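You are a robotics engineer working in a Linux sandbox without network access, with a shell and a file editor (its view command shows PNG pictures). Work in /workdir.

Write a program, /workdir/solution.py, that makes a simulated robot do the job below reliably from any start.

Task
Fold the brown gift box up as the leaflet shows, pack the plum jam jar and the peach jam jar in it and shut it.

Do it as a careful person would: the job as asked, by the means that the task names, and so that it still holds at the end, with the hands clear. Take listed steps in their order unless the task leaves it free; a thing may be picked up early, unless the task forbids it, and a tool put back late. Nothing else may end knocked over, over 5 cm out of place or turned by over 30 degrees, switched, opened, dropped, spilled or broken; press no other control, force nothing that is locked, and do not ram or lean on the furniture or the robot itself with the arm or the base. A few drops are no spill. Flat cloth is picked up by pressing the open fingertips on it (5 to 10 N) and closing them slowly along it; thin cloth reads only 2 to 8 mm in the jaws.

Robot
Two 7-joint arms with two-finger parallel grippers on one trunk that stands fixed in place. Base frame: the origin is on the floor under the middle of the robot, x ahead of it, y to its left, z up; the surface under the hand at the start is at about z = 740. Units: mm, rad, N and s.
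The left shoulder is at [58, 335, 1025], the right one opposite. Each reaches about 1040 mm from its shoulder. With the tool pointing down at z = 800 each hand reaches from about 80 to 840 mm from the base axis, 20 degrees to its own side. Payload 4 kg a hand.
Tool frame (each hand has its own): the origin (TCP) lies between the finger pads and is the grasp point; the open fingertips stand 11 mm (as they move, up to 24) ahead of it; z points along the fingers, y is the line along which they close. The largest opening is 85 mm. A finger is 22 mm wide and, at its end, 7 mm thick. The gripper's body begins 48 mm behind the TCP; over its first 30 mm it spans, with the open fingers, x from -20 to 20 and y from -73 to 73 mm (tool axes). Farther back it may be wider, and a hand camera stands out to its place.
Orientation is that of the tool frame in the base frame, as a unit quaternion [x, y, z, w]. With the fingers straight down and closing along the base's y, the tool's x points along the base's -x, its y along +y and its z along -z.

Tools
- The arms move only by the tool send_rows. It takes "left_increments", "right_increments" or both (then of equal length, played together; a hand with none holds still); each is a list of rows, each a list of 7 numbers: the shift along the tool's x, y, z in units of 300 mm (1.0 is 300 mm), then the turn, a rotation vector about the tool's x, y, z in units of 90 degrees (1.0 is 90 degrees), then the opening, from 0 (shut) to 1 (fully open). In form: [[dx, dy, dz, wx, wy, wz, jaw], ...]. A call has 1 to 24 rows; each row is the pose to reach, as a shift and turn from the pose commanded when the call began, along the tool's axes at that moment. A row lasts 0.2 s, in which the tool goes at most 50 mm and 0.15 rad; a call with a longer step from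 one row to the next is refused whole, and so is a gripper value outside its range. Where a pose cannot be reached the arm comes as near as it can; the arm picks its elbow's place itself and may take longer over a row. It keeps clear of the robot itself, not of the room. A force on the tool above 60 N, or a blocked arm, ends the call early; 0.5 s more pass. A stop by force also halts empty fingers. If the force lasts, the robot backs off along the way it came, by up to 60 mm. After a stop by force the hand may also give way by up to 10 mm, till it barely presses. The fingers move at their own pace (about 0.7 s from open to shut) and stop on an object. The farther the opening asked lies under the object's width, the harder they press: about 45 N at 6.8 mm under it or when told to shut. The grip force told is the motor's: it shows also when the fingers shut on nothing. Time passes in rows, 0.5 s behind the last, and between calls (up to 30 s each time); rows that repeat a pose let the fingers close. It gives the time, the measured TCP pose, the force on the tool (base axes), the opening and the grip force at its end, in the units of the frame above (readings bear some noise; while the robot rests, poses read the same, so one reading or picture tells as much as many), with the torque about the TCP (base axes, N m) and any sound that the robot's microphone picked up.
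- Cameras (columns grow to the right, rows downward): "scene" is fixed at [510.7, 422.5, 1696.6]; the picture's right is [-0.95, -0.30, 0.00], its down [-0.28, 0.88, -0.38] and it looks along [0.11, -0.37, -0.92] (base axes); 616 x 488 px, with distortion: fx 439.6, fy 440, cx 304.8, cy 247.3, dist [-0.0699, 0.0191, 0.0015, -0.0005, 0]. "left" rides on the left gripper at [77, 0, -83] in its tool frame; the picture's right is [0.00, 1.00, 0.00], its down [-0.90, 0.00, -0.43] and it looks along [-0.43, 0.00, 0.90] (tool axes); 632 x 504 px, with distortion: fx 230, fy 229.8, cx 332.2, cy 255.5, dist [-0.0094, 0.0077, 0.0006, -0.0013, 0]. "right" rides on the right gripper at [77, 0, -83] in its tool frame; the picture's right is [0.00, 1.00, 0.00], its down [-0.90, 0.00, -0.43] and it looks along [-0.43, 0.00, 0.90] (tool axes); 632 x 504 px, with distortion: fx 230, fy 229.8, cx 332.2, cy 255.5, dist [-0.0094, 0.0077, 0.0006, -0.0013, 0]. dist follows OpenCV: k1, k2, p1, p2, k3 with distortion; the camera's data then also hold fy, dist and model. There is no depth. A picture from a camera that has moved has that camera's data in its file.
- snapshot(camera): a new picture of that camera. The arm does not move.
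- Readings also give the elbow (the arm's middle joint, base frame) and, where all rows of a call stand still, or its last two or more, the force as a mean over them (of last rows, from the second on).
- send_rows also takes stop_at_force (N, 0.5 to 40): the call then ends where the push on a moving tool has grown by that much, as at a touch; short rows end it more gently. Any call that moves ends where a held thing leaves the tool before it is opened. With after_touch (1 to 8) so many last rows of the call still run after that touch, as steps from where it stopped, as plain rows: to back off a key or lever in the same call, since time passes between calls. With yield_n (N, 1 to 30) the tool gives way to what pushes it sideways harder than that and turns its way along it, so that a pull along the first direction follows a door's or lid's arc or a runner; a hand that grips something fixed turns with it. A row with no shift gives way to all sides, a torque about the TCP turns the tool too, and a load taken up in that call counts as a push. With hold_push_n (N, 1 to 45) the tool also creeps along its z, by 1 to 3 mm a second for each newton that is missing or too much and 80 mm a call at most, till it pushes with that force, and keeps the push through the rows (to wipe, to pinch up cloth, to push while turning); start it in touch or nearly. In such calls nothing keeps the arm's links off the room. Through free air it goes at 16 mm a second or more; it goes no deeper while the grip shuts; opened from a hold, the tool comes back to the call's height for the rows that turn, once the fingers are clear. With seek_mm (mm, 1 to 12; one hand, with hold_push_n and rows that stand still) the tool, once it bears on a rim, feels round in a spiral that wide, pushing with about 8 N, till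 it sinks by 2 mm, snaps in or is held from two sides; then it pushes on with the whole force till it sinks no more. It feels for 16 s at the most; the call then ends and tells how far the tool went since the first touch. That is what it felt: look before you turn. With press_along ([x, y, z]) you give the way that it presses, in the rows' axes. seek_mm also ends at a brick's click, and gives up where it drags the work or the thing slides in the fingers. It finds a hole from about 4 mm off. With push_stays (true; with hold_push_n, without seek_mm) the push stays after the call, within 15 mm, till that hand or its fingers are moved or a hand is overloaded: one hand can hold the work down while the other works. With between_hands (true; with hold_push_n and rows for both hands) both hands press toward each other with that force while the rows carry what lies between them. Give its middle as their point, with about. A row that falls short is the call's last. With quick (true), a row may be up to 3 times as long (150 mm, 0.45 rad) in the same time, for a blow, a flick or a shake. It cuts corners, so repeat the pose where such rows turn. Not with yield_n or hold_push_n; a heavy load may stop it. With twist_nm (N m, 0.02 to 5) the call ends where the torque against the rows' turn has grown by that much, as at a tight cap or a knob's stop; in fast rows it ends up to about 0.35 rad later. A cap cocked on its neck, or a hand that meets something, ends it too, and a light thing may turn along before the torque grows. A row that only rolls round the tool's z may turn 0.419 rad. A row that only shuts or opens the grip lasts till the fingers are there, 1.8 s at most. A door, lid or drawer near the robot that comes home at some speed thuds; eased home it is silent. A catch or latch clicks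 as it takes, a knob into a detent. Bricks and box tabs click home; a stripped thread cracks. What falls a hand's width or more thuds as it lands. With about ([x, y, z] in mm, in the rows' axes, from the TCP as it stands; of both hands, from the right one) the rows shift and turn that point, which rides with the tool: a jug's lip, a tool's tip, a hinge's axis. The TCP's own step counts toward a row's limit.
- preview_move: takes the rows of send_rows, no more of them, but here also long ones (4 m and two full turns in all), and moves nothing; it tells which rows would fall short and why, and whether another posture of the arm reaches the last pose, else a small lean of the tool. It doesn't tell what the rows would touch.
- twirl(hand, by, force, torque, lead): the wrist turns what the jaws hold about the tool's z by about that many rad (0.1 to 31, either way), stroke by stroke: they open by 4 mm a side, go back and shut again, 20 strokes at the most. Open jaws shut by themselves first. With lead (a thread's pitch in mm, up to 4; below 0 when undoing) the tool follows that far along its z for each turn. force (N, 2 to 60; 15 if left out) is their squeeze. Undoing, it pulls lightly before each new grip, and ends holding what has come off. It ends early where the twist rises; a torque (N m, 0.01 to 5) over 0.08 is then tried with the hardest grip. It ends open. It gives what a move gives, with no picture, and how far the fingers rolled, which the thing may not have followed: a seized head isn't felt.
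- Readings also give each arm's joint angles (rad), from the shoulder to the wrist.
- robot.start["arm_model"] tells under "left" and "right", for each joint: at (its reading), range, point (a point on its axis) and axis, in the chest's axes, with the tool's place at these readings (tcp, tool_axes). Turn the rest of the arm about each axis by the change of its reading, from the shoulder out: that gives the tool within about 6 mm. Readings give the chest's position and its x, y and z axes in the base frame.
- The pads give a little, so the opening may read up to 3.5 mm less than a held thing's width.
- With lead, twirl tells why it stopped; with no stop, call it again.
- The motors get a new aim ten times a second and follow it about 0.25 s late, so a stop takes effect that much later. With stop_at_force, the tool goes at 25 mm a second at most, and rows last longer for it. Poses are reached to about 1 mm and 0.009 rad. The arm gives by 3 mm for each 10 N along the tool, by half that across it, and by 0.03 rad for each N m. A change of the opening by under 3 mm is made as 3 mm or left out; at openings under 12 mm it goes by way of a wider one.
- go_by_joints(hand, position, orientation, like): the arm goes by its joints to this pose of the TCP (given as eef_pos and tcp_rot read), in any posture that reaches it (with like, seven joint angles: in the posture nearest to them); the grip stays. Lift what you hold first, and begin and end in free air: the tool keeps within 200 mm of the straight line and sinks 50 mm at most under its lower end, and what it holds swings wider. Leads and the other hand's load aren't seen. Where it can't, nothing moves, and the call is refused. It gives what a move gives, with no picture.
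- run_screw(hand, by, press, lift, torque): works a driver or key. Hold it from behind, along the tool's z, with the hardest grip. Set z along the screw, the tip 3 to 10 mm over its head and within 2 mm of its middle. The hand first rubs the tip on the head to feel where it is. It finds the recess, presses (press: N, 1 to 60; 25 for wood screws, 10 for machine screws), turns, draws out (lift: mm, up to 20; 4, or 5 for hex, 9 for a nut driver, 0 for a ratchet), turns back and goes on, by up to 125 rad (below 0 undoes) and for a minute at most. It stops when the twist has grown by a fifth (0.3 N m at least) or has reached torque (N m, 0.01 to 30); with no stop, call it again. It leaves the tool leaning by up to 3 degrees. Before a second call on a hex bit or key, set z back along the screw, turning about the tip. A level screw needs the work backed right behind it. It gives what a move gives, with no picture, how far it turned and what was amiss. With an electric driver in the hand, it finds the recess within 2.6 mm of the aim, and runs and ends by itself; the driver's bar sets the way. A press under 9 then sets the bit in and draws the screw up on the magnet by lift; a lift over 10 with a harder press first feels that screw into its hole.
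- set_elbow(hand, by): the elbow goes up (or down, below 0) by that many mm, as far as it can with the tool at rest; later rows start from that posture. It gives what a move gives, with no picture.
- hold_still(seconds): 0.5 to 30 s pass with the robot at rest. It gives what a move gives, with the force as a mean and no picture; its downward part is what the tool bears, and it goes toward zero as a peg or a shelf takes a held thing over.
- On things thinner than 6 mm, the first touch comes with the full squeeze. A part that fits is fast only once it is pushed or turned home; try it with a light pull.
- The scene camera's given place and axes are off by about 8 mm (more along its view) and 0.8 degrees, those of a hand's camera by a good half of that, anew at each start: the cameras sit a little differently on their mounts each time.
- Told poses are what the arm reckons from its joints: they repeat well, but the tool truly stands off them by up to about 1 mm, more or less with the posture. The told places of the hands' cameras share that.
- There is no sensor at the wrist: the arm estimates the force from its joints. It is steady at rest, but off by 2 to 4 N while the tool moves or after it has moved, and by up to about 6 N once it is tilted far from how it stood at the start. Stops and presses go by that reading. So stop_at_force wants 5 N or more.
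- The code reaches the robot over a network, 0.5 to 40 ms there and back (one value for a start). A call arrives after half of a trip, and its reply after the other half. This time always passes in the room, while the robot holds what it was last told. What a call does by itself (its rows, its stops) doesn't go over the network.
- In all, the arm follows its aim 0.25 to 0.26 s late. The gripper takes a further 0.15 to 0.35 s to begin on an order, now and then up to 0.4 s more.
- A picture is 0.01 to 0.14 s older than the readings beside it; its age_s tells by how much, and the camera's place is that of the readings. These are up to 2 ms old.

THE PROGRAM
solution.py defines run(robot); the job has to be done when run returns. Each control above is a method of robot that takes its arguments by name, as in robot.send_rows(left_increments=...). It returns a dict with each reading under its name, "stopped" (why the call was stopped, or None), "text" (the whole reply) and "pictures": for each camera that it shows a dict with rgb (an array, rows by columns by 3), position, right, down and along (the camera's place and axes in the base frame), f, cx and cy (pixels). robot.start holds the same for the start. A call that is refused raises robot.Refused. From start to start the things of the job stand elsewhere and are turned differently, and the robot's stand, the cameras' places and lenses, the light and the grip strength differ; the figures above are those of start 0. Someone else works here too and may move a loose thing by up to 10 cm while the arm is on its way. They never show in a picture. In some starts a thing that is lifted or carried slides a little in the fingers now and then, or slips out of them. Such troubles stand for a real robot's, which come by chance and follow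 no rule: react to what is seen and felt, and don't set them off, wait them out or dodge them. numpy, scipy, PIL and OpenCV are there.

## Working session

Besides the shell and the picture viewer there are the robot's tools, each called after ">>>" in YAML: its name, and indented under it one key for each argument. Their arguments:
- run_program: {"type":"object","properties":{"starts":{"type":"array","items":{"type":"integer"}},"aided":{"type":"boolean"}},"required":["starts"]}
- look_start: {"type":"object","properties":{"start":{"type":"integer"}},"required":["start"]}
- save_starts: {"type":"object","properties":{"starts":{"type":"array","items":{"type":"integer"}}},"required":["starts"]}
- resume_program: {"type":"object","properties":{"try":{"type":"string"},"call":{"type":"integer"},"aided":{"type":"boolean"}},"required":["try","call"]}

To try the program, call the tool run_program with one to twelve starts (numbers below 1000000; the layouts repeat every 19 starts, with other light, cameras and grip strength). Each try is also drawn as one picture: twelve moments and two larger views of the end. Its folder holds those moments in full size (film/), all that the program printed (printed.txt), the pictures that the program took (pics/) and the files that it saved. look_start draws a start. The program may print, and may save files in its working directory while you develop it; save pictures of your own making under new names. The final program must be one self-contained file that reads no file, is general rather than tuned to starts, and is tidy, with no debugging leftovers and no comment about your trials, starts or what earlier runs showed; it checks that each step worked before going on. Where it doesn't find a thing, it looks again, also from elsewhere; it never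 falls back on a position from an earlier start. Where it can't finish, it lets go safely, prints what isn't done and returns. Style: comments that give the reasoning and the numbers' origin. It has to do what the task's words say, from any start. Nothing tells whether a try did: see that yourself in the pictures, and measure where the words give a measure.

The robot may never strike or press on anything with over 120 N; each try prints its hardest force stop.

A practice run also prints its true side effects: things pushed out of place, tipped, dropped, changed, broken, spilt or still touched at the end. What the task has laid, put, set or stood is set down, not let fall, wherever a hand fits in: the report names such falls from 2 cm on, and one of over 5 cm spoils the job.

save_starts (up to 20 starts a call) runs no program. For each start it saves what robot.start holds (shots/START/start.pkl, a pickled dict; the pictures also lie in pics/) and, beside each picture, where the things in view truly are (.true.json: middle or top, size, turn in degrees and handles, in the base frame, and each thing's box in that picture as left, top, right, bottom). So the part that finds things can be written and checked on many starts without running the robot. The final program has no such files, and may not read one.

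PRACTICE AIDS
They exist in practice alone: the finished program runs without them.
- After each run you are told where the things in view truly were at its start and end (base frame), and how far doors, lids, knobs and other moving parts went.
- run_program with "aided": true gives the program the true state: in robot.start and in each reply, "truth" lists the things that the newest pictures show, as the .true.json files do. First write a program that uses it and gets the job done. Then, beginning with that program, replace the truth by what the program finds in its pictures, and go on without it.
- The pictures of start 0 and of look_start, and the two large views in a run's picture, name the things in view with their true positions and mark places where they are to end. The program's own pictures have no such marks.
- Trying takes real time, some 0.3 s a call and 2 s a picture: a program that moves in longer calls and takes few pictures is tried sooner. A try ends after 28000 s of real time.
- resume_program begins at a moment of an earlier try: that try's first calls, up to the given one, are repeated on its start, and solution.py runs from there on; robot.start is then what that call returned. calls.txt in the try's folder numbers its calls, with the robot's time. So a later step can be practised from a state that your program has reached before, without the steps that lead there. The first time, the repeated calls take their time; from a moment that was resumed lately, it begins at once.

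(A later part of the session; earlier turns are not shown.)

```bash
cd /workdir && cat src/z_dev.py && cat dev/b.py dev/vis.py dev/m.py
```

```text
# ======== development aids
import pickle, json, time, os
np.set_printoptions(suppress=True, linewidth=220, precision=1)
NAMES = {'front wall': 'front', 'back wall': 'back', 'lid': 'lid', 'tuck flap': 'tuck'}
for _h, _s in SIDE.items():
    NAMES.update({_h + ' front ear': ('front ear', _s), _h + ' back ear': ('back ear', _s), _h + ' lid wing': ('wing', _s),
                  _h + ' outer wall': ('outer', _s), _h + ' wall top': ('top', _s), _h + ' inner wall': ('inner', _s)})
def short(n): return n.upper()[:3] if isinstance(n, str) else 'lr'[n[1] > 0] + ''.join(w[0] for w in n[0].split()).upper()
def show(folds): return ' '.join('%s=%.0f' % (short(n), a) for n, a in folds.items() if abs(a) > 2.5)
def true_state(truths, folds, box=None):
    T = {t['name'].replace('brown gift box', '').strip(): t for L in truths for t in L}
    seen = {NAMES[k]: t['now'] for k, t in T.items() if k in NAMES}
    hidden = set()
    for n in seen:
        while PANELS[n][0] != 'base':
            n = PANELS[n][0]
            if n not in seen: hidden.add(n)
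    hidden = sorted(hidden, key=str); folds = {**folds, **seen}
    def res(v):
        B = Frame(*v[:3]); f = {**folds, **dict(zip(hidden, v[3:]))}; r = []
        for k, t in T.items():
            if k in NAMES:
                p, out, nrm = crease(NAMES[k], f); ax = B.R @ np.cross(out, nrm); p = B.world(p)
                R, sh = placement(NAMES[k], f); o = vec(PANELS[NAMES[k]][3]); mid = B.world(R @ vec(*(o.min(0) + o.max(0)) / 2, 1.5) + sh)
                r += [np.cross(vec(t['pivot']) - p, ax), 40 * np.cross(ax, t['axis']), 0.05 * (mid - t['centre'])]
        if '' in T: r += [(B.origin - T['']['centre'])[:2], [(v[2] - T['']['yaw']) * .7]]
        return np.concatenate(r + [1e-3 * (v[3:] - [folds.get(n, 0) for n in hidden])])
    if '' in T or (box and len(seen) > 2):
        v0 = [*T['']['centre'][:2], T['']['yaw']] if '' in T else [*box.origin[:2], box.yaw]
        fit = min((least_squares(res, v0 + [g if g else folds.get(n, 0) for n in hidden]) for g in (0, 45, 90)), key=lambda f: round(f.cost, 2))
        box = Frame(*fit.x[:3]); seen.update(zip(hidden, fit.x[3:]))
    jars = {k: vec(t['centre']) for k, t in T.items() if 'jar' in k and 'goal' not in k}
    return box, seen, jars
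LAYOUT = [(523,163,390,815),(499,26,345,770),(539,201,340,785),(572,196,400,875),(482,148,355,755),(602,122,390,850),(532,122,335,805),(561,184,410,890),(462,11,355,840),(558,132,365,850),(415,189,245,705),(610,213,410,845),(551,-33,410,920),(517,136,360,815),(496,129,345,810),(559,3,410,885),(502,161,340,815),(518,139,345,815),(558,70,330,770)]
class Spy:
    """counts calls, keeps every picture with the readings"""
    def __init__(s, robot): s.robot = robot; s.start = robot.start; s.Refused = robot.Refused; s.n = 0; s.last = robot.start; s.shots = []
    def __getattr__(s, name):
        f = getattr(s.robot, name)
        def call(**kw):
            r = f(**kw); s.n += 1
            if name == 'snapshot':
                s.shots.append({k: v for k, v in {**s.last, **r}.items() if k != 'text'}); return r
            s.last = r
            for l in r['text'].splitlines():
                if not l.startswith(('stops so far', 't:', 'left_', 'right_', 'chest', 'left joints', 'right joints', 'truth')): print('   NOTE[%d]' % s.n, l[:130])
            TRACE.append((s.n, name, r['t'], {k: r[k] for k in r if k.startswith(('left_', 'right_'))}))
            return r
        return call
TRACE = []
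class TrueEyes:
    def __init__(s, robot, rig):
        s.robot, s.rig = robot, rig; s.folds = {n: 0. for n in PANELS if n != 'base'}; s.jars = {}; s.box = None
    def take(s, cams, tag, changed=()):
        s.robot.shots = []
        for c in cams: s.robot.snapshot(camera=c)
        shots = s.robot.shots + ([{k: v for k, v in s.robot.start.items() if k != 'text'}] if tag == 'survey' else [])
        prior = (s.box and (*s.box.origin[:2], s.box.yaw), dict(s.folds))
        box, seen, jars = true_state([r['truth'] for r in shots[::-1]], s.folds, s.box)
        s.box = box or s.box; s.folds.update(seen); s.jars.update(jars)
        for n in changed:
            if n not in seen and not (tag == 'look' and len(changed) == 2 and changed[0][0] == 'front ear'): s.folds[n] = 88.
        pickle.dump(dict(shots=shots, tag=tag, changed=changed, prior=prior, box=(*s.box.origin[:2], s.box.yaw), folds=dict(s.folds), seen=seen, jars=dict(s.jars)), open('look_%03d.pkl' % s.robot.n, 'wb'))
        print('  look[%d] t=%.0f %s (%.1f %.1f %.1f) %s | unseen %s | sw %s' % (s.robot.n, s.robot.last['t'], ''.join(c[0] for c in cams), *s.box.origin[:2], s.box.yaw, show(s.folds), [short(n) for n in changed if n not in seen], [round(s.rig.arms[h].swivel(s.rig.joints(h))) for h in HANDS]))
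    def survey(s):
        s.take(['left', 'right', 'scene'], 'survey')
        s.edge, s.foot = min(LAYOUT, key=lambda l: np.hypot(*(s.box.origin[:2] - l[:2])))[2:]
    def calibrate(s): s.take(HANDS, 'calibrate')
    def look(s, hands, changed): s.take(hands, 'look', changed)
    def home(s):
        x = min(max(470, s.edge + 140), s.foot - 290, 500)
        return Frame(x if x >= s.edge + 135 else min(x, s.edge + 98), 225, -88)
    def workplace(s): return Frame(np.clip(s.edge + 130, 495, 525), 225, -90)
    def way_home(s):
        a, b = s.box, s.home(); A, B = vec(*a.origin[:2], a.yaw), vec(*b.origin[:2], b.yaw)
        return [Frame(*(A + (B - A) * (f, min(1, 2 * f), f))) for f in np.linspace(0, 1, 17)]
    def jar_at(s, x): return any(np.linalg.norm(s.box.local(c)[:2] - (x, 0)) < 25 for c in s.jars.values())
    def next_jar(s):
        if s.rig.aim['right'].jaw < 80: s.take(['right'], 'jar')
        return min((c for c in s.jars.values() if np.abs(s.box.local(c)[:2]).max() > 90), key=lambda c: -c[1])[:2]
if STUB: Eyes = TrueEyes

def run(robot):
    spy = Spy(robot); first = 0
    if RESUME:
        import base64
        state = pickle.loads(base64.b64decode(RESUME)); spy.start = {**state['start'], **robot.start}
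    job = Job(spy)
    def pack(o):
        if isinstance(o, Pose): return ('Pose', o.p, o.R, o.jaw)
        if isinstance(o, Frame): return ('Frame', *o.origin[:2], o.yaw)
        if isinstance(o, dict): return {k: pack(v) for k, v in o.items()}
        if isinstance(o, (list, tuple)): return type(o)(pack(v) for v in o)
        return o
    def unpack(o):
        if isinstance(o, tuple) and o and isinstance(o[0], str) and o[0] in ('Pose', 'Frame'): return {'Pose': Pose, 'Frame': Frame}[o[0]](*o[1:])
        if isinstance(o, dict): return {k: unpack(v) for k, v in o.items()}
        if isinstance(o, (list, tuple)): return type(o)(unpack(v) for v in o)
        return o
    if RESUME:
        first = state['step']; spy.n = state['n']; job.rig.aim = unpack(state['aim']); job.holding = unpack(state['holding']); job.perched = state['perched']; job.eyes.__dict__.update(unpack(state['eyes']))
        if state.get('fresh'): job.rig.aim.update({h: job.rig.pose(h) for h in job.perched})
    def save(name, k):
        pickle.dump(dict(step=k, n=spy.n, aim=pack(job.rig.aim), holding=pack(job.holding), perched=job.perched, start={k: spy.start[k] for k in ('arm_model', 'chest axes', 'chest position')},
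                         eyes=pack({k: v for k, v in job.eyes.__dict__.items() if k not in ('robot', 'rig', 'views')})), open('state_%s.pkl' % name, 'wb'))
    plain = job.look
    def look(*a): plain(*a); save('c%d' % spy.n, k)
    job.look = look
    try:
        for k, step in list(enumerate(STEPS))[first:LAST]:
            print('STEP', k, step.__name__, '[%d] t=%s' % (spy.n, spy.last['t']))
            save(k, k)
            step(job)
        print('DONE', spy.last['t'], 'clicks', job.rig.clicks)
    except (Stuck, Missed) as why:
        print('FAILED', repr(why), '[%d]' % spy.n)
    finally:
        pickle.dump(TRACE, open('trace.pkl', 'wb'))


def probe(job, tag, cam='scene'):
    r = job.rig.robot.snapshot(camera=cam); box, seen, jars = true_state([r['truth']], job.eyes.folds, job.box); now = job.rig.now
    print('   probe[%d] %s (%.1f %.1f %.1f)' % (job.rig.robot.n, tag, *box.origin[:2], box.yaw), show(seen), '|', *['%s F%s o%.1f z%.1f' % (h[0], np.round(now[h + '_force']).tolist(), now[h + '_opening'], now[h + '_eef_pos'][2] - 740) for h in HANDS])
#!/usr/bin/env python3
# b.py [-s (stub eyes)] [-r run step] [-l last] [-f final] [-x extra]
import argparse,glob,base64,pickle,os
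ap=argparse.ArgumentParser(); ap.add_argument('-s',action='store_true'); ap.add_argument('-f',action='store_true'); ap.add_argument('-r',nargs=2); ap.add_argument('-k'); ap.add_argument('-l',type=int,default=99); ap.add_argument('-x'); ap.add_argument('-o',default='/workdir/solution.py')
a=ap.parse_args(); res=None
if a.r:
    f=sorted(glob.glob('/workdir/runs/%s*/state_%s.pkl'%tuple(a.r)),key=len)[0]; raw=open(f,'rb').read()
    if a.k:
        st=pickle.loads(raw); L=pickle.load(open(os.path.dirname(f)+'/look_%03d.pkl'%int(a.k),'rb')); st['n']=int(a.k); st['eyes']['box']=('Frame',*L['box']); st['eyes']['folds']=L['folds']; st['fresh']=True; raw=pickle.dumps(st)
    res=base64.b64encode(raw).decode(); print(f,'call',pickle.loads(raw)['n'])
src=''.join(open(f).read() for f in sorted(glob.glob('/workdir/src/[a-e]_*.py')))
if not a.f: src+='\nSTUB=%r; LAST=%d; RESUME=%r\n'%(a.s,a.l,res)+open('/workdir/src/z_dev.py').read()+(open(a.x).read() if a.x else '')
open(a.o,'w').write(src)
import cv2,numpy as np,json,glob,os,sys
def load(png):
    c=json.load(open(png[:-4]+'.json')); c['rgb']=cv2.imread(png)[:,:,::-1].copy()
    for k in ('position','right','down','along','dist'): c[k]=np.array(c[k],float)
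    return c
def project(c,P):
    d=np.asarray(P,float)-c['position']
    z=d@c['along']; x=d@c['right']/z; y=d@c['down']/z
    k1,k2,p1,p2,k3=c['dist']; r2=x*x+y*y; g=1+k1*r2+k2*r2*r2
    return np.stack([c['f']*(x*g+2*p1*x*y+p2*(r2+2*x*x))+c['cx'],c['fy']*(y*g+p1*(r2+2*y*y)+2*p2*x*y)+c['cy']],-1)
def rect(c,C,yaw,z=743,xr=(-240,240),yr=(-130,290),s=2):
    X,Y=np.meshgrid(np.arange(xr[0],xr[1],1/s),np.arange(yr[1],yr[0],-1/s))
    a=np.radians(yaw)
    P=np.stack([C[0]+X*np.cos(a)-Y*np.sin(a),C[1]+X*np.sin(a)+Y*np.cos(a),X*0+z],-1)
    uv=project(c,P).astype(np.float32)
    return cv2.remap(c['rgb'],uv[...,0],uv[...,1],cv2.INTER_CUBIC)
def montage(files,out,cols=3,scale=1.0,flip=True):
    ims=[]
    for f in files:
        im=cv2.imread(f)
        if flip and ('left' in os.path.basename(f) or 'right' in os.path.basename(f)): im=im[::-1,::-1].copy()
        im=cv2.resize(im,(int(632*scale),int(504*scale)),interpolation=cv2.INTER_AREA if scale<1 else cv2.INTER_CUBIC)
        cv2.putText(im,os.path.basename(f)[:-4],(5,20),0,0.6,(0,0,255),2); ims.append(im)
    while len(ims)%cols: ims.append(ims[0]*0)
    cv2.imwrite(out,np.vstack([np.hstack(ims[i:i+cols]) for i in range(0,len(ims),cols)]))
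import sys; sys.path.insert(0,'/workdir/dev')
from vis import *
import argparse
ap=argparse.ArgumentParser(); ap.add_argument('-r',default=None); ap.add_argument('-s',type=float,default=0.75); ap.add_argument('-c',type=int,default=3); ap.add_argument('-f',action='store_true'); ap.add_argument('-o',default='a'); ap.add_argument('sel',nargs='*')
a=ap.parse_args()
d=sorted(glob.glob('/workdir/runs/*'))[-1] if a.r is None else glob.glob('/workdir/runs/%s*'%a.r)[0]
fs=sorted(glob.glob(d+('/film/*.png' if a.f else '/pics/*.png')))
if not a.f: fs=[f for f in fs if not os.path.basename(f).startswith('000')]
if a.sel:
    out=[]
    for s in a.sel:
        out+= eval('fs[%s]'%s) if ':' in s else [fs[int(s)]]
    fs=out
print(d,[os.path.basename(f) for f in fs])
montage(fs,'/workdir/view/%s.png'%a.o,a.c,a.s)
```

```bash
cd /workdir && cat src/d_rig.py
```

```text
# ------------------------------------------------------------------------------------ motion

def line(a, b, step=45):
    """Rows from pose a to pose b, within the limits of 50 mm and 0.15 rad a row."""
    rotvec = Rotation.from_matrix(a.R.T @ b.R).as_rotvec()
    n = int(max(np.linalg.norm(b.p - a.p) / step, np.linalg.norm(rotvec) / 0.14) * 0.999) + 1
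    return [Pose(a.p + (b.p - a.p) * k / n, a.R @ rotation(rotvec * k / n), b.jaw)
            for k in range(1, n + 1)]


def angle_between(A, B):
    return np.arccos(np.clip((np.trace(A.T @ B) - 1) / 2, -1, 1))


def best_swivel(hand, pose):
    """Where the elbow leaves the wrist most room. The left arm works close to its shoulder and
    holds its elbow out. The right one reaches across; it holds its elbow in, unless its camera
    faces the robot, which would bring the last joint to its stop."""
    outward = np.degrees(np.arcsin(SIDE[hand] * pose.R[1, 2]))
    if hand == 'left':
        return 45 + 0.6 * outward
    return 15 if pose.R[0, 0] < -0.5 else -20 + 0.4 * outward


class Arm:
    """An arm's kinematics in the base frame, from robot.start['arm_model']."""

    def __init__(self, start, hand):
        model = start['arm_model'][hand]
        chest, origin = vec(start['chest axes']), vec(start['chest position'])
        self.at, (self.low, self.high) = vec(model['at']), vec(model['range']).T
        self.points, self.axes = vec(model['point']) @ chest + origin, vec(model['axis']) @ chest
        self.tcp, self.R = vec(model['tcp']) @ chest + origin, (vec(model['tool_axes']) @ chest).T
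        self.side = SIDE[hand]

    def forward(self, joints):
        """TCP, tool axes, Jacobian, and the places of the joints."""
        R, shift, points, axes_now = np.eye(3), np.zeros(3), [], []
        for point, axis, angle in zip(self.points, self.axes, joints - self.at):
            points.append(R @ point + shift)
            axes_now.append(R @ axis)
            T = rotation(axes_now[-1] * angle)
            R, shift = T @ R, T @ (shift - points[-1]) + points[-1]
        p, points, axes_now = R @ self.tcp + shift, vec(points), vec(axes_now)
        return p, R @ self.R, np.hstack([np.cross(axes_now, p - points), axes_now]).T, points

    def swivel(self, joints):
        """How far the elbow is swung outward from straight up, about shoulder and wrist."""
        shoulder, elbow, wrist = self.forward(joints)[3][[1, 3, 5]]
        way = unit(wrist - shoulder)
        up = unit(UP - way * way[2])
        outward = np.cross(way, up) * self.side
        return np.degrees(np.arctan2((elbow - shoulder) @ outward, (elbow - shoulder) @ up))

    def posture(self, pose, swivel, joints):
        """Joint angles that reach the pose with this swivel, by Newton steps from `joints`."""
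        for _ in range(40):
            p, R, jacobian, _ = self.forward(joints)
            now = self.swivel(joints)
            miss = np.r_[pose.p - p, 300 * Rotation.from_matrix(pose.R @ R.T).as_rotvec(),
                         5 * (swivel - now)]
            if np.abs(miss).max() < 0.3:
                break
            slope = [(self.swivel(joints + nudge) - now) / 1e-4 for nudge in 1e-4 * np.eye(7)[:3]]
            M = np.vstack([jacobian[:3], 300 * jacobian[3:], 5 * np.r_[slope, np.zeros(4)]])
            step = np.linalg.solve(M.T @ M + 4 * np.eye(7), M.T @ miss)
            joints = joints + step * min(1, 0.4 / np.abs(step).max())
        return joints

    def usual_posture(self, pose, swivel, joints):
        """The same with the wrist bent the usual way, and within the joints' ranges."""
        joints = self.posture(pose, swivel, joints)
        if joints[5] < 0:
            joints = joints * (1, 1, 1, 1, 1, -1, 1) + (0, 0, 0, 0, np.pi, 0, np.pi)
        joints[:6] = (joints[:6] + np.pi) % (2 * np.pi) - np.pi
        joints[6] = (joints[6] + 2.4) % (2 * np.pi) - 2.4
        return joints


class Rig:
    """Drives both hands by poses in the base frame, and remembers what each was last told."""

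    def __init__(self, robot):
        self.robot, self.now, self.clicks = robot, robot.start, 0
        self.arms = {h: Arm(robot.start, h) for h in HANDS}
        self.aim = {h: self.pose(h) for h in HANDS}

    def pose(self, hand):
        R = Rotation.from_quat(self.now[hand + '_tcp_rot']).as_matrix()
        return Pose(self.now[hand + '_eef_pos'], R, min(85, self.opening(hand)))

    def opening(self, hand):
        return self.now[hand + '_opening']

    def force(self, hand):
        return vec(self.now[hand + '_force'])

    def joints(self, hand):
        return vec(self.now[hand + '_joint angles'])

    def note(self, reply):
        self.now = reply
        self.clicks += reply['text'].count('click')

    def send(self, paths, **options):
        """One call. Returns why it ended early, or None."""
        for hand, path in paths.items():
            a = self.aim[hand]
            options[hand + '_increments'] = [
                np.r_[a.R.T @ (q.p - a.p) / 300,
                      Rotation.from_matrix(a.R.T @ q.R).as_rotvec() / (np.pi / 2),
                      np.clip(q.jaw / 85, 0, 1)].tolist() for q in path]
        try:
            self.note(self.robot.send_rows(**options))
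        except self.robot.Refused as refusal:
            return f'refused: {refusal}'
        why = self.now['stopped']
        for hand in HANDS:
            if hand in paths:
                self.aim[hand] = paths[hand][-1]
            # After a stop, and where it fell short, a hand counts from where it stands.
            if self.now['stopped'] or f'{hand} hand out of reach' in self.now['text']:
                self.aim[hand] = self.pose(hand).opened(self.aim[hand].jaw)
                why = why or f'the {hand} hand is out of reach'
        return why

    def play(self, paths, **options):
        """Plays rows of any number. Card that slides along the pads stops a call as a lost load
        would; such a call is taken up again at the row it had come to."""
        resumed = 0
        while any(paths.values()):
            n = min(24, max(map(len, paths.values())))
            paths = {h: path + [(path or [self.aim[h]])[-1]] * (n - len(path))
                     for h, path in paths.items()}
            why = self.send({h: path[:n] for h, path in paths.items()}, **options)
            if why and 'left the tool' in why and resumed < 4 and not self.carrying:
                resumed += 1
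                row = min(n, int(why.split('row ')[1].split()[0]))
                paths = {h: line(self.aim[h], path[row - 1]) + path[row:]
                         for h, path in paths.items()}
            elif why:
                raise Missed(why)
            else:
                paths = {h: path[n:] for h, path in paths.items()}

    carrying = False

    def route(self, hand, way, step=45, start=None):
        rows = [start or self.aim[hand]]
        for pose in way:
            rows += line(rows[-1], pose, step)
        return rows[1:]

    def go(self, hand, *way, step=45, **options):
        self.play({hand: self.route(hand, way, step)}, **options)

    def transit(self, hand, a, b, outward=False):
        """Rows for a long move. The tool turns as it would if all joints moved evenly, so that none
        runs into its stop. The TCP goes straight, early on the way out and late on the way in:
        the hand does most of its turning away from the box."""
        arm, first = self.arms[hand], self.joints(hand)
        change = arm.usual_posture(b, best_swivel(hand, b), first) - first
        for n in range(int(np.linalg.norm(b.p - a.p) / 23) + 1, 70):
            turns = [a.R] + [arm.forward(first + change * k / n)[1] for k in range(1, n)] + [b.R]
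            if max(map(angle_between, turns, turns[1:])) < 0.139:
                break
        parts = np.clip(np.linspace(0, 2, n + 1) - (not outward), 0, 1)
        way = [Pose(a.p + (b.p - a.p) * part, R, b.jaw) for part, R in zip(parts, turns)]
        return self.route(hand, way[1:], 47, a)

    def approach(self, goals, back=60):
        """From free air to a point behind each goal, and slowly in along the fingers."""
        for hand in goals:
            self.place_elbow(hand)
        self.play({h: self.transit(h, self.aim[h], goal.back(back)) for h, goal in goals.items()})
        for hand in goals:
            self.place_elbow(hand)
        if back:
            self.play({h: line(self.aim[h], goal, 15) for h, goal in goals.items()})

    def wait(self, seconds):
        self.note(self.robot.hold_still(seconds=seconds))

    def loaded(self, hand, pose, force):
        """The aim at which a hand that is held back at `pose` exerts `force`. The arm gives in
        its joints (rad per N mm, big and small motors) and by 0.2 to 0.33 mm/N in its wrist."""
        jacobian = self.arms[hand].forward(self.joints(hand))[2]
        give = jacobian @ (np.repeat([0.96e-6, 1.75e-6], [4, 3]) * (jacobian[:3].T @ force))
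        z = pose.R[:, 2]
        return Pose(pose.p + give[:3] + 0.2 * force + 0.13 * z * (z @ force),
                    rotation(give[3:]) @ pose.R, pose.jaw)

    def place_elbow(self, hand):
        """The elbow drifts as the hand moves about. It is brought back by the joints, in steps
        that are small enough to keep the tool within a centimetre of its place."""
        arm, pose = self.arms[hand], self.aim[hand]
        now, swivel = arm.swivel(self.joints(hand)), best_swivel(hand, pose)
        if abs(swivel - now) < 25:
            return
        change = arm.posture(pose, swivel, self.joints(hand)) - self.joints(hand)
        stray = np.linalg.norm(arm.forward(self.joints(hand) + change / 2)[0] - pose.p)
        for between in np.linspace(now, swivel, int(np.sqrt(stray / 10)) + 2)[1:]:
            like = arm.posture(pose, between, self.joints(hand))
            if (like < arm.low).any() or (like > arm.high).any():
                return
            try:
                self.note(self.robot.go_by_joints(
                    hand=hand, position=pose.p.tolist(), like=like.tolist(),
                    orientation=Rotation.from_matrix(pose.R).as_quat().tolist()))
            except self.robot.Refused:
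                return
```

```bash
cd /workdir && cat src/e_job.py
```

```text
# ----------------------------------------------------------------------------------- strokes

# Card springs back: a crease keeps about 0.58 of the widest angle at which it has been held for
# some seconds. A fold that is to rest square is therefore taken to 150 degrees and more.
DWELL = 6


def finger_on(box, at, push, z, x):
    """Shut fingers (22 by 13 mm at the tip) that lie against a face at `at` and push along `push`."""
    m = axes(z, x).T @ push
    clear = 11 * abs(m[0]) + max(6.5 * abs(m[1]), 12 * abs(m[1]) - 8 * m[2])
    return box.tip(at - push * clear, z, x)


def pinch(box, at, z, x, width=CARD):
    """Jaws told to shut on something of this width, with the fingertips at `at`."""
    return box.tip(at, z, x, width).opened(0)


def closing(pose, jaw):
    return [pose.opened(jaw), pose]


class EdgeLift:
    """Raises a flat panel. No finger gets under card that lies on the table, so the pad of an
    open hand is pressed against the panel's cut edge and takes it up by friction. From 60
    degrees on the same finger pushes the panel's underside."""

    def __init__(self, rig, box, hand, name, length, along, camera):
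        self.rig, self.box, self.hand, self.length, self.camera = rig, box, hand, length, camera
        hinge, self.way, _ = crease(name, {})
        self.hinge = hinge + along

    def finger(self, at, tilt=6):
        return self.box.tip(at, lean(*self.way[:2] * tilt), self.camera, 30, finger=self.way)

    def directions(self, angle):
        return (self.way * cosd(angle) + UP * sind(angle),
                UP * cosd(angle) - self.way * sind(angle))

    def beside(self, z):
        return self.finger(self.hinge + self.way * (self.length + 5) + UP * (z - CARD / 2))

    def lift(self, force):
        """From a fingertip that has been set down beside the edge."""
        floor = min(1.5, self.rig.pose(self.hand).p[2] - self.beside(0).p[2]) - 0.7
        way = []
        for angle in (0, 0, 2, 5, 10, 15, 20, 25, 32, 40, 48, 55):
            out, up = self.directions(angle)
            rise = min(angle / 25, 1) * force / 2 if angle else -2
            at = self.hinge + (self.length - 1) * out + UP * (floor - CARD / 2)
            way.append(self.rig.loaded(self.hand, self.finger(at),
                                       self.box.R @ (rise * up - force * out)))
        self.rig.go(self.hand, *way, step=6)

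    def face(self, angle, force):
        out, up = self.directions(angle)
        at = self.hinge + (self.length - 15) * out - CARD / 2 * up
        pose = self.finger(at, np.interp(angle, [70, 110], [6, 12]))
        return self.rig.loaded(self.hand, pose, self.box.R @ (force * up))

    def bend(self, top, force, dwell):
        self.rig.go(self.hand, *[self.face(a, force) for a in steps(60, top, 10)], step=12)
        self.rig.wait(dwell)
        clear = self.face(55, 0)
        self.rig.go(self.hand, *[self.face(a, force) for a in steps(top, 70, 15)], clear,
                    clear.moved(30 * UP), step=20)


def sweep_angles(now, top):
    """The angles of a stroke that begins well behind a flap and folds it to `top`."""
    return steps(now - 50, top, 15)


def ear_stroke(box, side, wall, now, top):
    """A fingertip folds an ear about its upright crease. At the back ear the hand leans outward
    and then forward, to stay under the lid's wing."""
    name, way = (wall + ' ear', side), []
    for angle in sweep_angles(now, top):
        folds = {'front': 90, 'back': np.interp(angle, [0, 30], [88, 90]), name: angle}
        hinge, out, push = crease(name, folds)
        if wall == 'front':
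            z = lean(side * 25, np.interp(angle, [90, 150], [0, 8]))
        else:
            z = lean(side * np.interp(angle, [20, 110], [49, 36]),
                     np.interp(angle, [20, 110, 150], [0, -26, -30]))
        at = hinge + np.interp(angle, [0, 60], [33, 29]) * out + 30 * crease(wall, folds)[1]
        way.append((angle, finger_on(box, at - CARD / 2 * push, push, z, UP)))
    return way


def wing_stroke(box, side, now):
    """The same for a wing of the upright lid; the hand leans so as to pass under the tuck flap."""
    name, way = ('wing', side), []
    for angle in sweep_angles(now, 155):
        hinge, out, push = crease(name, {'back': 89, name: angle})
        z = lean(side * np.interp(angle, [20, 110], [60, 54]),
                 np.interp(angle, [20, 110, 150], [0, -30, -38]))
        at = hinge + np.interp(angle, [0, 60], [36, 33]) * out + 48 * UP
        way.append((angle, finger_on(box, at - CARD / 2 * push, push, z, UP)))
    return way


def tuck_stroke(box, now):
    way = []
    for angle in sweep_angles(now, 145):
        hinge, out, push = crease('tuck', {'back': 89, 'tuck': angle})
        z = lean(-10, np.interp(angle, [60, 140], [0, -12]))
        way.append((angle, finger_on(box, hinge + 38 * out - CARD / 2 * push, push, z, BACK)))
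    return way


def side_wall_hand(box, side, x, z, jaw, tilt, finger):
    """A hand at a side wall, its jaws across it. It leans forward, for its camera's sake."""
    R = turn(BACK, side * tilt) @ turn(RIGHT, 14)
    return box.tip((side * x, -12, z), R @ DOWN, R @ BACK, jaw, finger=side * finger * RIGHT)


def roll_stroke(box, side):
    """The inner finger carries the side's flap up and over; the jaws open meanwhile, so that the
    outer finger stands the outer wall up. Each entry is X, z, opening and outward tilt."""
    return [side_wall_hand(box, side, *entry, finger=-1) for entry in (
        (250, 60, 0, 50), (186, 56, 0, 50), (160, 58, 0, 50), (140, 76, 15, 50), (120, 88, 32, 48),
        (100, 92, 46, 45), (70, 88, 58, 42))]


def curled_stroke(box, side):
    """The same for a flap that has sprung back from an earlier roll: here the inner finger has
    to stay above it till the outer wall stands."""
    return [side_wall_hand(box, side, x, z, 85, tilt, finger=1)
            for x, z, tilt in ((165, 40, 55), (145, 30, 58), (120, 30, 58), (97, 34, 52))]


def crimp_stroke(box, side):
    """The inner finger first bears close to the wall's narrow top, whose crease would otherwise
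    leave the bending to its neighbour. Then the hand swings upright about the outer finger and
    shuts, which turns the inner wall down. It rises at the end, as the tabs ride over the bottom."""
    return [side_wall_hand(box, side, 95, z, jaw, tilt, finger=1) for jaw, tilt, z in (
        (56, 48, 36), (49, 47, 25), (49, 47, 25), (48, 34, 29), (45, 20, 34), (39, 12, 31),
        (34, 5, 26), (30, 0, 21), (26, 0, 21), (22, 0, 23), (18, 0, 25), (14, 0, 27))]


def saddle(box, lid, tuck):
    """Open fingers astride the corner of lid and tuck flap. The front finger bears on the flap,
    34 mm from its crease or less where the rear finger has come to bear on the lid."""
    folds, jaw = {'back': 89.5, 'lid': lid, 'tuck': tuck}, 44
    lid_normal = crease('lid', folds)[2]
    corner, out, normal = crease('tuck', folds)
    slack = (CARD / 2 * normal - jaw * BACK) @ lid_normal - CARD / 2
    at = corner - CARD / 2 * normal + min(34, slack / (out @ lid_normal)) * out
    return box.tip(at, DOWN, RIGHT, jaw, finger=FRONT)


def on_lid(box, lid, y, jaw):
    """The rear finger on the lid's outside, at this Y."""
    hinge, out, normal = crease('lid', {'back': 89.5, 'lid': lid})
    face = hinge - CARD / 2 * normal
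    return box.tip(face + (y - face[1]) / out[1] * out, DOWN, RIGHT, jaw, finger=BACK)


# --------------------------------------------------------------------------------------- job

class Job:
    def __init__(self, robot):
        self.rig = Rig(robot)
        self.eyes = Eyes(robot, self.rig)
        self.holding = {}               # hand: its pose without load, and its opening to let go
        self.perched = set()            # the hands that stand at their lookouts

    @property
    def box(self):
        return self.eyes.box

    def fold(self, name):
        return self.eyes.folds[name]

    def lookout(self, hand):
        """Beside and above the box, clear of every panel, with all of it in the camera's view."""
        side, box = SIDE[hand], self.box
        frame = Frame(*box.origin[:2], np.clip(box.yaw, -102, -78))
        return frame.tip((side * 195, -20, 155), lean(side * 50, 0), UP, 85)

    def look(self, *changed):
        self.eyes.look([h for h in HANDS if h in self.perched], changed)

    def approach(self, goals, back=60):
        self.perched -= set(goals)
        self.rig.approach(goals, back)

    def withdraw(self, *hands):
        """Lets go of what these hands hold, and takes them out along their fingers to their
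        lookouts."""
        rig, paths = self.rig, {}
        for hand in set(hands) - self.perched:
            way = [rig.aim[hand]]
            if hand in self.holding:
                pose, jaw = self.holding.pop(hand)
                way = [pose] + [pose.opened(jaw)] * (3 if jaw else 0)
            out = way[-1].back(70)
            paths[hand] = (rig.route(hand, way + [out], 25)
                           + rig.transit(hand, out, self.lookout(hand).opened(out.jaw), True)
                           + [self.lookout(hand)] * 3)
        rig.play(paths)
        self.perched |= set(paths)

    def attempt(self, what, done, stroke, hands, changed=(), tries=3):
        """Makes a stroke and looks at its result, till that is good."""
        for _ in range(tries):
            if done():
                return
            try:
                stroke()
            except Missed as why:
                print(f'{what}: {why}')
            self.withdraw(*hands)
            self.look(*changed)
        if not done():
            raise Stuck(f'could not {what}')

    def take(self, hand, what, plan, widths, force=0, back=60):
        """Pinches the card. plan() gives the poses from open to shut; the opening then has to lie
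        within `widths`. With a force, the hand also presses the box onto the table."""
        for _ in range(3):
            way = plan()
            try:
                self.approach({hand: way[0]}, back)
                self.holding[hand] = way[-1], way[0].jaw
                self.rig.go(hand, *way[1:], way[-1], way[-1])
                if widths[0] < self.rig.opening(hand) < widths[1]:
                    return self.press(hand, way[-1], force) if force else None
            except Missed as why:
                print(f'take {what}: {why}')
            self.withdraw(hand)
            self.look()
        raise Stuck(f'could not take {what}')

    def press(self, hand, pose, force):
        self.rig.go(hand, *[self.rig.loaded(hand, pose, f * force * DOWN) for f in (0.5, 1)])

    # ---- the flat blank

    def survey(self):
        """Finds the things from high up, then looks at the blank again with the hands turned
        round: views from several sides also tell how the cameras sit on their mounts."""
        room = Frame(500, 50)
        self.approach({h: room.tip((SIDE[h] * 380, 0, 250), lean(SIDE[h] * 35, 0), UP, 85) for h in HANDS}, back=0)
        self.eyes.survey()
        near = Frame(*self.box.origin[:2])
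        self.approach({h: near.tip((SIDE[h] * 150, -10, 190), lean(SIDE[h] * 22, -14), BACK, 85) for h in HANDS}, back=0)
        self.eyes.calibrate()

    def square_up(self):
        """Slides the blank to where both hands reach all round it, its front wall to the robot."""
        def placed():
            home = self.eyes.home()
            return (np.abs(home.origin - self.box.origin) < (7, 15, 1)).all() and abs(home.yaw - self.box.yaw) < 4

        self.attempt('square up the blank', placed, self.drag, HANDS)
        self.withdraw(*HANDS)

    def drag(self):
        """Two fingertips grip the card better than the table does."""
        def hands(frame, z):
            spots = {h: Frame(*frame.world(SIDE[h] * 125 * RIGHT)[:2]) for h in HANDS}
            return {h: spots[h].tip((0, 0, z), lean(SIDE[h] * 10, 0), UP) for h in HANDS}

        self.approach(hands(self.box, 10))
        way = [hands(frame, -2) for frame in self.eyes.way_home()]
        self.rig.play({h: self.rig.route(h, [way[0][h]], 5) + self.rig.route(h, [w[h] for w in way[1:]], 15, way[0][h])
                       for h in HANDS})
        self.eyes.box = self.eyes.home()

    def start_lift(self, lift, holder, hold):
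        """Sets one fingertip down beside an edge while the other hand presses on the bottom."""
        self.approach({holder: hold.back(3), lift.hand: lift.beside(3)})
        self.holding[holder] = hold, 0
        push = DOWN + 0.33 * hold.R[:, 2] * (1, 1, 0)
        self.rig.play({holder: [self.rig.loaded(holder, hold, f * push) for f in (21, 35)],
                       lift.hand: [lift.beside(-1), lift.beside(-3)]})

    def front_wall(self):
        def stroke():
            lift = EdgeLift(self.rig, self.box, 'right', 'front', 61.5, 25 * RIGHT, -RIGHT)
            self.start_lift(lift, 'left', self.box.tip((0, 40, 7.6), lean(0, 25), BACK))
            lift.lift(10)
            lift.bend(139, 4, DWELL)

        self.attempt('fold up the front wall', lambda: self.fold('front') > 70, stroke, HANDS, ['front'])

    def back_wall(self):
        """The lid hides the back wall's edge, so the wall is swung by its left ear."""
        ear = 'back ear', -1

        def raise_ear():
            lift = EdgeLift(self.rig, self.box, 'left', ear, 48, 25 * BACK, BACK)
            self.start_lift(lift, 'right', self.box.tip((30, 0, 6.8), lean(20, 0), -RIGHT))
            lift.lift(8)
            lift.bend(118, 2, 0.5)

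        def grip(wall, angle):
            folds = {'back': wall, ear: angle}
            hinge, out, _ = crease(ear, folds)
            along = crease('back', folds)[1]
            return pinch(self.box, hinge + 17 * out + 28 * along, -cosd(27) * out - sind(27) * along,
                         cosd(27) * along - sind(27) * out)

        def swing_wall():
            self.attempt('raise a back ear', lambda: self.fold('back') > 45 or self.fold(ear) > 35,
                         raise_ear, HANDS, [ear])
            wall, angle = self.fold('back'), self.fold(ear)
            self.take('left', 'the back ear', lambda: closing(grip(wall, angle), 22), (1.5, 6), back=45)
            # The ear is turned flat and then outward on the way, to stay clear of the bottom.
            ears = [wall, max(90, wall + 10), 135, 154], [angle, 0, -15, -36]
            self.rig.go('left', *[grip(a, np.interp(a, *ears)) for a in steps(wall, 154, 6)])
            self.rig.wait(8)
            self.rig.go('left', *[grip(a, np.interp(a, [90, 135, 154], [0, -15, -36])) for a in steps(154, 88, 6)])
            self.holding['left'] = grip(88, 0), 22

        self.attempt('fold up the back wall', lambda: self.fold('back') > 82, swing_wall, HANDS, ['back', ear])

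    # ---- the tray

    def sweep(self, hand, way, away, back=60):
        """Runs a fingertip along a stroke, dwells, and comes back behind the flap."""
        self.approach({hand: way[0][1]}, back)
        self.rig.go(hand, *[pose for _, pose in way[1:]], step=12)
        self.rig.wait(DWELL)
        home = [pose for angle, pose in way[::-1] if angle > 80]
        self.rig.go(hand, *home, home[-1].moved(self.box.R @ away))

    def fold_ears(self, hand, top, least):
        """The back ear goes first, since its stroke would brush a folded front ear."""
        side = SIDE[hand]
        for wall in ('back', 'front'):
            ear = wall + ' ear', side
            self.attempt(f'fold in the {hand} {wall} ear', lambda: self.fold(ear) > least,
                         lambda: self.sweep(hand, ear_stroke(self.box, side, wall, self.fold(ear), top), 15 * side * RIGHT),
                         [hand], [ear])

    def right_ears(self):
        """With these two ears pinched together, one hand holds both long walls upright. They are
        held at 88 degrees: from 91 on, a side's inner wall no longer passes between them."""
        def front_wall(angle=88):
            hinge, out, _ = crease('front', {'front': angle})
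            return pinch(self.box, hinge + 40 * out - 42 * RIGHT, sind(30) * RIGHT - cosd(30) * out, RIGHT)

        def ears(y, z, jaw):
            """Open fingers stand a little farther out, where the ears' ends rest."""
            return self.box.tip((90 + jaw / 7, y, z), lean(0, -20), FRONT, max(jaw, CARD)).opened(jaw)

        def back_ear(wall, jaw):
            return ears(28, 32, jaw).about(self.box.world(54 * BACK), self.box.R @ RIGHT, wall - 90)

        def stand_back_wall():
            """The ear's stroke has pushed the wall out; let go from 93 degrees, it rests at 88."""
            self.take('right', 'the back ear', lambda: [back_ear(self.fold('back'), jaw) for jaw in (44, 28, 14, 0)], (1.5, 6))
            self.rig.go('right', *[back_ear(a, 0) for a in steps(self.fold('back'), 97, 3)])
            self.rig.wait(2)
            self.holding['right'] = back_ear(90, 0), 30

        self.take('left', 'the front wall', lambda: [front_wall(self.fold('front')).opened(26)]
                  + [front_wall(self.fold('front'))] * 3 + [front_wall()], (1.5, 6))
        # The lid is up and needs no room any more, so the box can stand where the arms work best.
        self.eyes.box = self.eyes.workplace()
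        self.holding['left'] = front_wall(), 26
        self.rig.go('left', front_wall(), step=12)
        self.press('left', front_wall(), 20)
        self.look('front')
        self.fold_ears('right', 143, 62)
        self.attempt('stand the back wall up', lambda: self.fold('back') > 85, stand_back_wall, ['right'], ['back'])
        # The fingertips stand on the bottom, so that their push does not lean the walls in.
        self.take('right', 'the right ears', lambda: [ears(7, z, jaw) for z, jaw in (
            (14, 44), (14, 28), (12, 16), (6, 16), (6, 16), (6, 0))], (1.5, 8), 20)
        self.withdraw('left')
        self.look()

    def side_wall(self, hand):
        """Folds in the ears, rolls the side's flap over them and presses its tabs home."""
        side, holder, rig = SIDE[hand], OTHER[hand], self.rig
        chain, clicks = [(kind, side) for kind in ('outer', 'top', 'inner')], rig.clicks

        def standing():
            return self.fold(chain[0]) > 83 and self.fold(chain[1]) + self.fold(chain[2]) > 140

        def get_under():
            # An ear that rests under 85 degrees wedges the outer wall.
            self.fold_ears(hand, 155, 84)
            hold, way = self.holding[holder][0], roll_stroke(self.box, side)
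            # The holder tips the box, so that a finger gets under the flap above any jar.
            tipped = [hold.about(self.box.world((-side * 94, 0, 0)), self.box.R @ (side * FRONT), a)
                      for a in np.linspace(0, 22, 7)]
            self.approach({hand: way[0]}, back=0)
            rig.go(holder, *tipped)
            try:
                rig.go(hand, way[1], step=20)
            finally:
                rig.go(holder, *tipped[::-1])
                self.press(holder, hold, 20)
            return way[2:]

        def roll():
            if self.fold(chain[0]) < 30:
                way = get_under()
            else:
                way = curled_stroke(self.box, side)
                self.approach({hand: way[0]}, back=40)
            crimp = crimp_stroke(self.box, side)
            shut = side_wall_hand(self.box, side, 94.7, 28, 9.7, 0, finger=1).opened(0)
            rig.go(hand, *way, *crimp[:8], step=10)
            rig.go(hand, *[pose for pose in crimp[8:] + [shut, shut] for _ in range(2)])
            # The tabs now stand over their slots. The shut fingers drag the inner wall down, slip
            # at some 25 N, and come to bear on the wall's top.
            self.holding[hand] = shut, 30
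            for force in (35, 50, 60, 70):
                if rig.clicks < clicks + 2 and rig.force(hand)[2] < 45 and rig.opening(hand) < 14:
                    rig.go(hand, rig.loaded(hand, shut, force * DOWN), step=3)
            self.holding[hand] = rig.pose(hand).opened(0), 30

        def press_home():
            top = self.box.tip((side * 87, -12, 67), lean(0, -14), FRONT)
            self.approach({hand: top.back(2)})
            self.press(hand, top, 40)
            rig.wait(2)

        self.attempt(f'roll the {hand} side wall', standing, roll, [hand], chain)
        self.attempt(f'press the {hand} tabs home', lambda: rig.clicks >= clicks + 2, press_home, [hand], chain)

    def left_wall(self):
        self.side_wall('left')

    def right_wall(self):
        self.take('left', 'the left wall', lambda: closing(pinch(self.box, (-89.8, 0, 38), lean(0, -14), FRONT, 9.7), 30), (6, 14), 20)
        self.withdraw('right')
        self.look(('front ear', 1), ('back ear', 1))
        self.side_wall('right')
        self.withdraw('left')
        self.look()

    # ---- the jars

    def pack(self):
        for x in (-33, 33):
            self.attempt('pack a jar', lambda: self.eyes.jar_at(x), lambda: self.carry_jar(x), ['right'])

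    def carry_jar(self, x):
        def grip(frame, x, y, z, jaw):
            """Round the glass at half its height; the lean keeps the hand clear of the lid."""
            return frame.tip((x, y + 6, z), lean(0, -15), FRONT, 46).opened(jaw)

        rig, jar = self.rig, Frame(*self.eyes.next_jar())
        self.approach({'right': grip(jar, 0, 0, 90, 72)}, back=0)
        jar = Frame(*self.eyes.next_jar())
        rig.go('right', grip(jar, 0, 0, 70, 72), grip(jar, 0, 0, 24, 72), step=15)
        rig.go('right', *[grip(jar, 0, 0, 24, 0)] * 3)
        rig.go('right', grip(jar, 0, 0, 105, 0), grip(self.box, 200, -15, 105, 0), grip(self.box, x, -4, 105, 0),
               grip(self.box, x, -2, 45, 0), step=30)
        rig.go('right', grip(self.box, x, -2, 25, 0), step=6)
        rig.go('right', *[grip(self.box, x, -2, 27, 56)] * 4, grip(self.box, x, -2, 50, 56))

    # ---- the lid

    def lid_flaps(self):
        def lid():
            hinge, out, _ = crease('lid', {'back': 89})
            return pinch(self.box, hinge + 68 * out + 68 * RIGHT, -cosd(60) * out - sind(60) * RIGHT, out)

        def tuck():
            hinge, out, _ = crease('tuck', {'back': 89, 'tuck': self.fold('tuck') - 3})
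            return pinch(self.box, hinge + 37 * out - 46 * RIGHT, sind(80) * RIGHT - cosd(80) * out, -out)

        self.take('right', 'the lid', lambda: closing(lid(), 36), (1.5, 6), 15)
        self.look()
        self.attempt('fold the tuck flap', lambda: self.fold('tuck') > 70,
                     lambda: self.sweep('left', tuck_stroke(self.box, self.fold('tuck')), 15 * UP, 110), ['left'], ['tuck'])
        self.fold_wing('left')
        self.withdraw('right')
        self.look()
        self.take('left', 'the tuck flap', lambda: closing(tuck(), 20), (1.5, 6), 10)
        self.look()
        self.fold_wing('right')
        self.withdraw('left')
        self.look()

    def fold_wing(self, hand):
        side = SIDE[hand]
        wing = 'wing', side
        self.attempt(f'fold in the {hand} wing', lambda: self.fold(wing) > 84,
                     lambda: self.sweep(hand, wing_stroke(self.box, side, self.fold(wing)), 15 * side * RIGHT), [hand], [wing])

    def shut(self):
        """The tuck flap's end clears the front wall only if the flap is bent past 105 degrees. One
        finger bends it to 118 and so takes the lid down as well; that push is downward and keeps
        the box in place. With the flap's end inside, the jaws open and the other finger goes on."""
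        def stroke():
            way = [saddle(self.box, lid, tuck) for lid, tuck in (
                (0, 66), (0, 80), (3, 88), (8, 96), (15, 104), (22, 112), (30, 118), (38, 118), (46, 118),
                (52, 118), (58, 118), (62, 116), (65, 114))]
            way += [on_lid(self.box, lid, y, jaw) for lid, y, jaw in (
                (66, 1, 51), (68, 1, 58), (70, 1, 65), (73, 1, 72), (76, 1, 79), (80, 1, 85), (85, 0, 85), (90, 0, 85))]
            self.approach({'left': way[0]})
            self.rig.go('left', *[pose for pose in way[1:] for _ in range(2)], step=8)
            self.press('left', way[-1], 14)
            self.rig.wait(2)
            self.rig.go('left', way[-1].back(20), step=5)

        self.attempt('shut the lid', lambda: self.fold('lid') > 85, stroke, ['left'], ['lid', 'tuck'])


STEPS = (Job.survey, Job.square_up, Job.front_wall, Job.back_wall, Job.right_ears, Job.left_wall,
         Job.right_wall, Job.pack, Job.lid_flaps, Job.shut)


def run(robot):
    job = Job(robot)
    for step in STEPS:
        step(job)
```

```bash
cd /workdir && ls runs/048_start1 runs/048_start1/pics && cat runs/048_start1/printed.txt | cut -c1-220
```

```text
runs/048_start1:
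calls.txt
film
film.png
look_008.pkl
look_014.pkl
look_021.pkl
look_027.pkl
look_037.pkl
look_047.pkl
look_057.pkl
look_063.pkl
look_070.pkl
look_080.pkl
look_088.pkl
look_096.pkl
look_104.pkl
look_111.pkl
look_123.pkl
look_130.pkl
look_146.pkl
look_150.pkl
look_155.pkl
look_163.pkl
look_165.pkl
look_173.pkl
look_178.pkl
look_187.pkl
look_194.pkl
look_197.pkl
look_202.pkl
look_209.pkl
look_213.pkl
look_224.pkl
pics
printed.txt
solution.py
state_0.pkl
state_1.pkl
state_2.pkl
state_3.pkl
state_4.pkl
state_5.pkl
state_6.pkl
state_7.pkl
state_8.pkl
state_9.pkl
state_c104.pkl
state_c111.pkl
state_c123.pkl
state_c130.pkl
state_c146.pkl
state_c150.pkl
state_c163.pkl
state_c173.pkl
state_c178.pkl
state_c187.pkl
state_c194.pkl
state_c197.pkl
state_c202.pkl
state_c209.pkl
state_c21.pkl
state_c213.pkl
state_c224.pkl
state_c27.pkl
state_c37.pkl
state_c47.pkl
state_c57.pkl
state_c63.pkl
state_c70.pkl
state_c80.pkl
state_c88.pkl
state_c96.pkl
trace.pkl

runs/048_start1/pics:
000_left.json
000_left.png
000_right.json
000_right.png
000_scene.json
000_scene.png
007_left.json
007_left.png
008_right.json
008_right.png
009_scene.json
009_scene.png
015_left.json
015_left.png
016_right.json
016_right.png
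025_left.json
025_left.png
026_right.json
026_right.png
032_left.json
032_left.png
033_right.json
033_right.png
046_left.json
046_left.png
047_right.json
047_right.png
059_left.json
059_left.png
060_right.json
060_right.png
073_left.json
073_left.png
074_right.json
074_right.png
081_right.json
081_right.png
090_right.json
090_right.png
103_right.json
103_right.png
112_right.json
112_right.png
122_left.json
122_left.png
131_left.json
131_left.png
140_left.json
140_left.png
153_left.json
153_left.png
161_right.json
161_right.png
179_right.json
179_right.png
183_left.json
183_left.png
184_right.json
184_right.png
189_right.json
189_right.png
197_left.json
197_left.png
198_right.json
198_right.png
200_right.json
200_right.png
208_left.json
208_left.png
209_right.json
209_right.png
214_left.json
214_left.png
224_left.json
224_left.png
232_left.json
232_left.png
234_left.json
234_left.png
235_right.json
235_right.png
241_right.json
241_right.png
249_right.json
249_right.png
252_left.json
252_left.png
253_right.json
253_right.png
264_left.json
264_left.png
265_right.json
265_right.png
STEP 0 survey [0] t=0.0
  look[8] t=11 lrs (499.0 26.4 -97.1)  | unseen [] | sw [41, -6]
  look[14] t=22 lr (498.8 26.4 -97.0)  | unseen [] | sw [55, -7]
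STEP 1 square_up [14] t=21.6
  look[21] t=37 lr (488.0 200.9 -91.7)  | unseen [] | sw [100, 18]
  look[27] t=49 lr (483.0 221.8 -89.2)  | unseen [] | sw [99, 17]
STEP 2 front_wall [27] t=49.0
  look[37] t=77 lr (482.8 221.8 -89.3) FRO=80 | unseen [] | sw [98, 18]
STEP 3 back_wall [37] t=76.7
  look[47] t=98 lr (482.3 221.8 -89.3) FRO=80 lBE=62 | unseen [] | sw [98, 21]
  look[57] t=130 lr (472.4 227.5 -96.7) FRO=79 BAC=88 lBE=7 rBE=-18 | unseen [] | sw [92, 21]
STEP 4 right_ears [57] t=130.5
  look[63] t=138 r (495.5 225.0 -90.0) FRO=88 BAC=86 lBE=7 rBE=-18 | unseen [] | sw [75, 21]
  look[70] t=162 r (492.1 227.3 -90.2) FRO=89 BAC=78 lBE=7 rBE=88 | unseen ['rBE'] | sw [75, 45]
  look[80] t=188 r (493.9 226.9 -89.9) FRO=88 BAC=78 lBE=7 rFE=84 rBE=88 | unseen [] | sw [75, 7]
  look[88] t=206 r (494.0 226.0 -90.0) FRO=88 BAC=88 lBE=7 rFE=84 rBE=88 | unseen [] | sw [75, 4]
  look[96] t=223 l (493.8 225.8 -90.0) FRO=89 BAC=89 lBE=7 rFE=90 rBE=90 | unseen [] | sw [93, 14]
STEP 5 left_wall [96] t=222.6
  look[104] t=246 l (494.2 225.8 -90.1) FRO=89 BAC=89 lBE=88 rFE=90 rBE=90 | unseen ['lBE'] | sw [81, 14]
  look[111] t=266 l (494.3 225.7 -90.3) FRO=89 BAC=89 lFE=88 lBE=88 rFE=90 rBE=90 | unseen ['lFE'] | sw [81, 14]
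   NOTE[120] heard: click, click
  look[123] t=296 l (494.1 226.0 -90.0) FRO=89 BAC=89 lFE=88 lBE=88 lO=90 lT=82 lI=88 rFE=90 rBE=90 rO=6 | unseen ['lI'] | sw [55, 15]
STEP 6 right_wall [123] t=295.9
  look[130] t=311 r (493.9 226.0 -89.9) FRO=89 BAC=89 lFE=90 lBE=90 lO=90 lT=82 lI=98 rFE=90 rBE=90 rO=4 | unseen ['rFE', 'rBE'] | sw [38, 39]
   NOTE[139] stopped in row 24 (right hand): the held thing left the tool; the commanded pose is now the measured one
   NOTE[143] heard: click, click
  look[146] t=347 r (493.3 225.3 -90.1) FRO=89 BAC=89 lFE=90 lBE=90 lO=90 lT=83 lI=98 rFE=90 rBE=90 rO=90 rT=83 rI=88 | unseen ['rI'] | sw [36, 44]
  look[150] t=355 lr (493.2 225.8 -90.0) FRO=89 BAC=89 lFE=90 lBE=90 lO=90 lT=82 lI=97 rFE=90 rBE=90 rO=90 rT=83 rI=96 | unseen [] | sw [53, 44]
STEP 7 pack [150] t=354.6
  look[155] t=364 r (493.2 225.8 -90.2) FRO=89 BAC=89 lFE=90 lBE=90 lO=90 lT=82 lI=97 rFE=90 rBE=90 rO=89 rT=83 rI=96 | unseen [] | sw [53, -3]
  look[163] t=381 lr (493.2 225.8 -90.0) FRO=89 BAC=89 lFE=90 lBE=90 lO=90 lT=82 lI=97 rFE=90 rBE=90 rO=90 rT=83 rI=96 | unseen [] | sw [53, 12]
  look[165] t=385 r (493.1 225.8 -90.2) FRO=89 BAC=89 lFE=90 lBE=90 lO=90 lT=82 lI=97 rFE=90 rBE=90 rO=89 rT=83 rI=96 | unseen [] | sw [53, 4]
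  look[173] t=402 lr (493.2 225.8 -90.0) FRO=89 BAC=89 lFE=90 lBE=90 lO=90 lT=82 lI=97 rFE=90 rBE=90 rO=90 rT=83 rI=96 | unseen [] | sw [53, 21]
STEP 8 lid_flaps [173] t=401.8
  look[178] t=408 l (493.0 225.8 -89.9) FRO=90 BAC=89 lFE=90 lBE=90 lO=90 lT=82 lI=97 rFE=90 rBE=90 rO=90 rT=83 rI=96 | unseen [] | sw [53, 28]
  look[187] t=435 l (493.2 225.8 -89.9) FRO=89 BAC=89 TUC=82 lFE=90 lBE=90 lO=90 lT=82 lI=97 rFE=90 rBE=90 rO=90 rT=83 rI=96 | unseen [] | sw [96, 28]
  look[194] t=454 l (493.9 225.6 -90.1) FRO=89 BAC=89 TUC=82 lFE=90 lBE=90 lW=87 lO=90 lT=82 lI=97 rFE=90 rBE=90 rO=90 rT=83 rI=96 | unseen [] | sw [97, 28]
  look[197] t=459 lr (493.7 225.5 -90.0) FRO=89 BAC=89 TUC=82 lFE=90 lBE=90 lW=87 lO=90 lT=82 lI=97 rFE=90 rBE=90 rO=90 rT=83 rI=96 | unseen [] | sw [97, 21]
  look[202] t=467 r (494.0 225.2 -89.9) FRO=89 BAC=89 TUC=80 lFE=90 lBE=90 lW=87 lO=90 lT=82 lI=97 rFE=90 rBE=90 rO=90 rT=83 rI=96 | unseen [] | sw [82, 21]
  look[209] t=488 r (494.3 225.4 -89.5) FRO=89 BAC=90 TUC=80 lFE=90 lBE=90 lW=87 lO=90 lT=82 lI=97 rFE=90 rBE=90 rW=87 rO=90 rT=83 rI=96 | unseen [] | sw [82, -8]
  look[213] t=495 lr (494.0 225.3 -90.0) FRO=90 BAC=90 TUC=80 lFE=90 lBE=90 lW=87 lO=90 lT=82 lI=97 rFE=90 rBE=90 rW=87 rO=90 rT=83 rI=96 | unseen [] | sw [96, -8]
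STEP 9 shut [213] t=495.3
   NOTE[217] stopped in row 3 (left hand): the held thing left the tool; the commanded pose is now the measured one
  look[224] t=520 lr (492.2 225.1 -90.1) FRO=90 BAC=91 LID=91 TUC=88 lFE=90 lBE=90 lW=89 lO=90 lT=82 lI=97 rFE=90 rBE=90 rW=89 rO=90 rT=83 rI=96 | unseen ['TUC'] | sw [96, -8]
DONE 520.4 clicks 4
```

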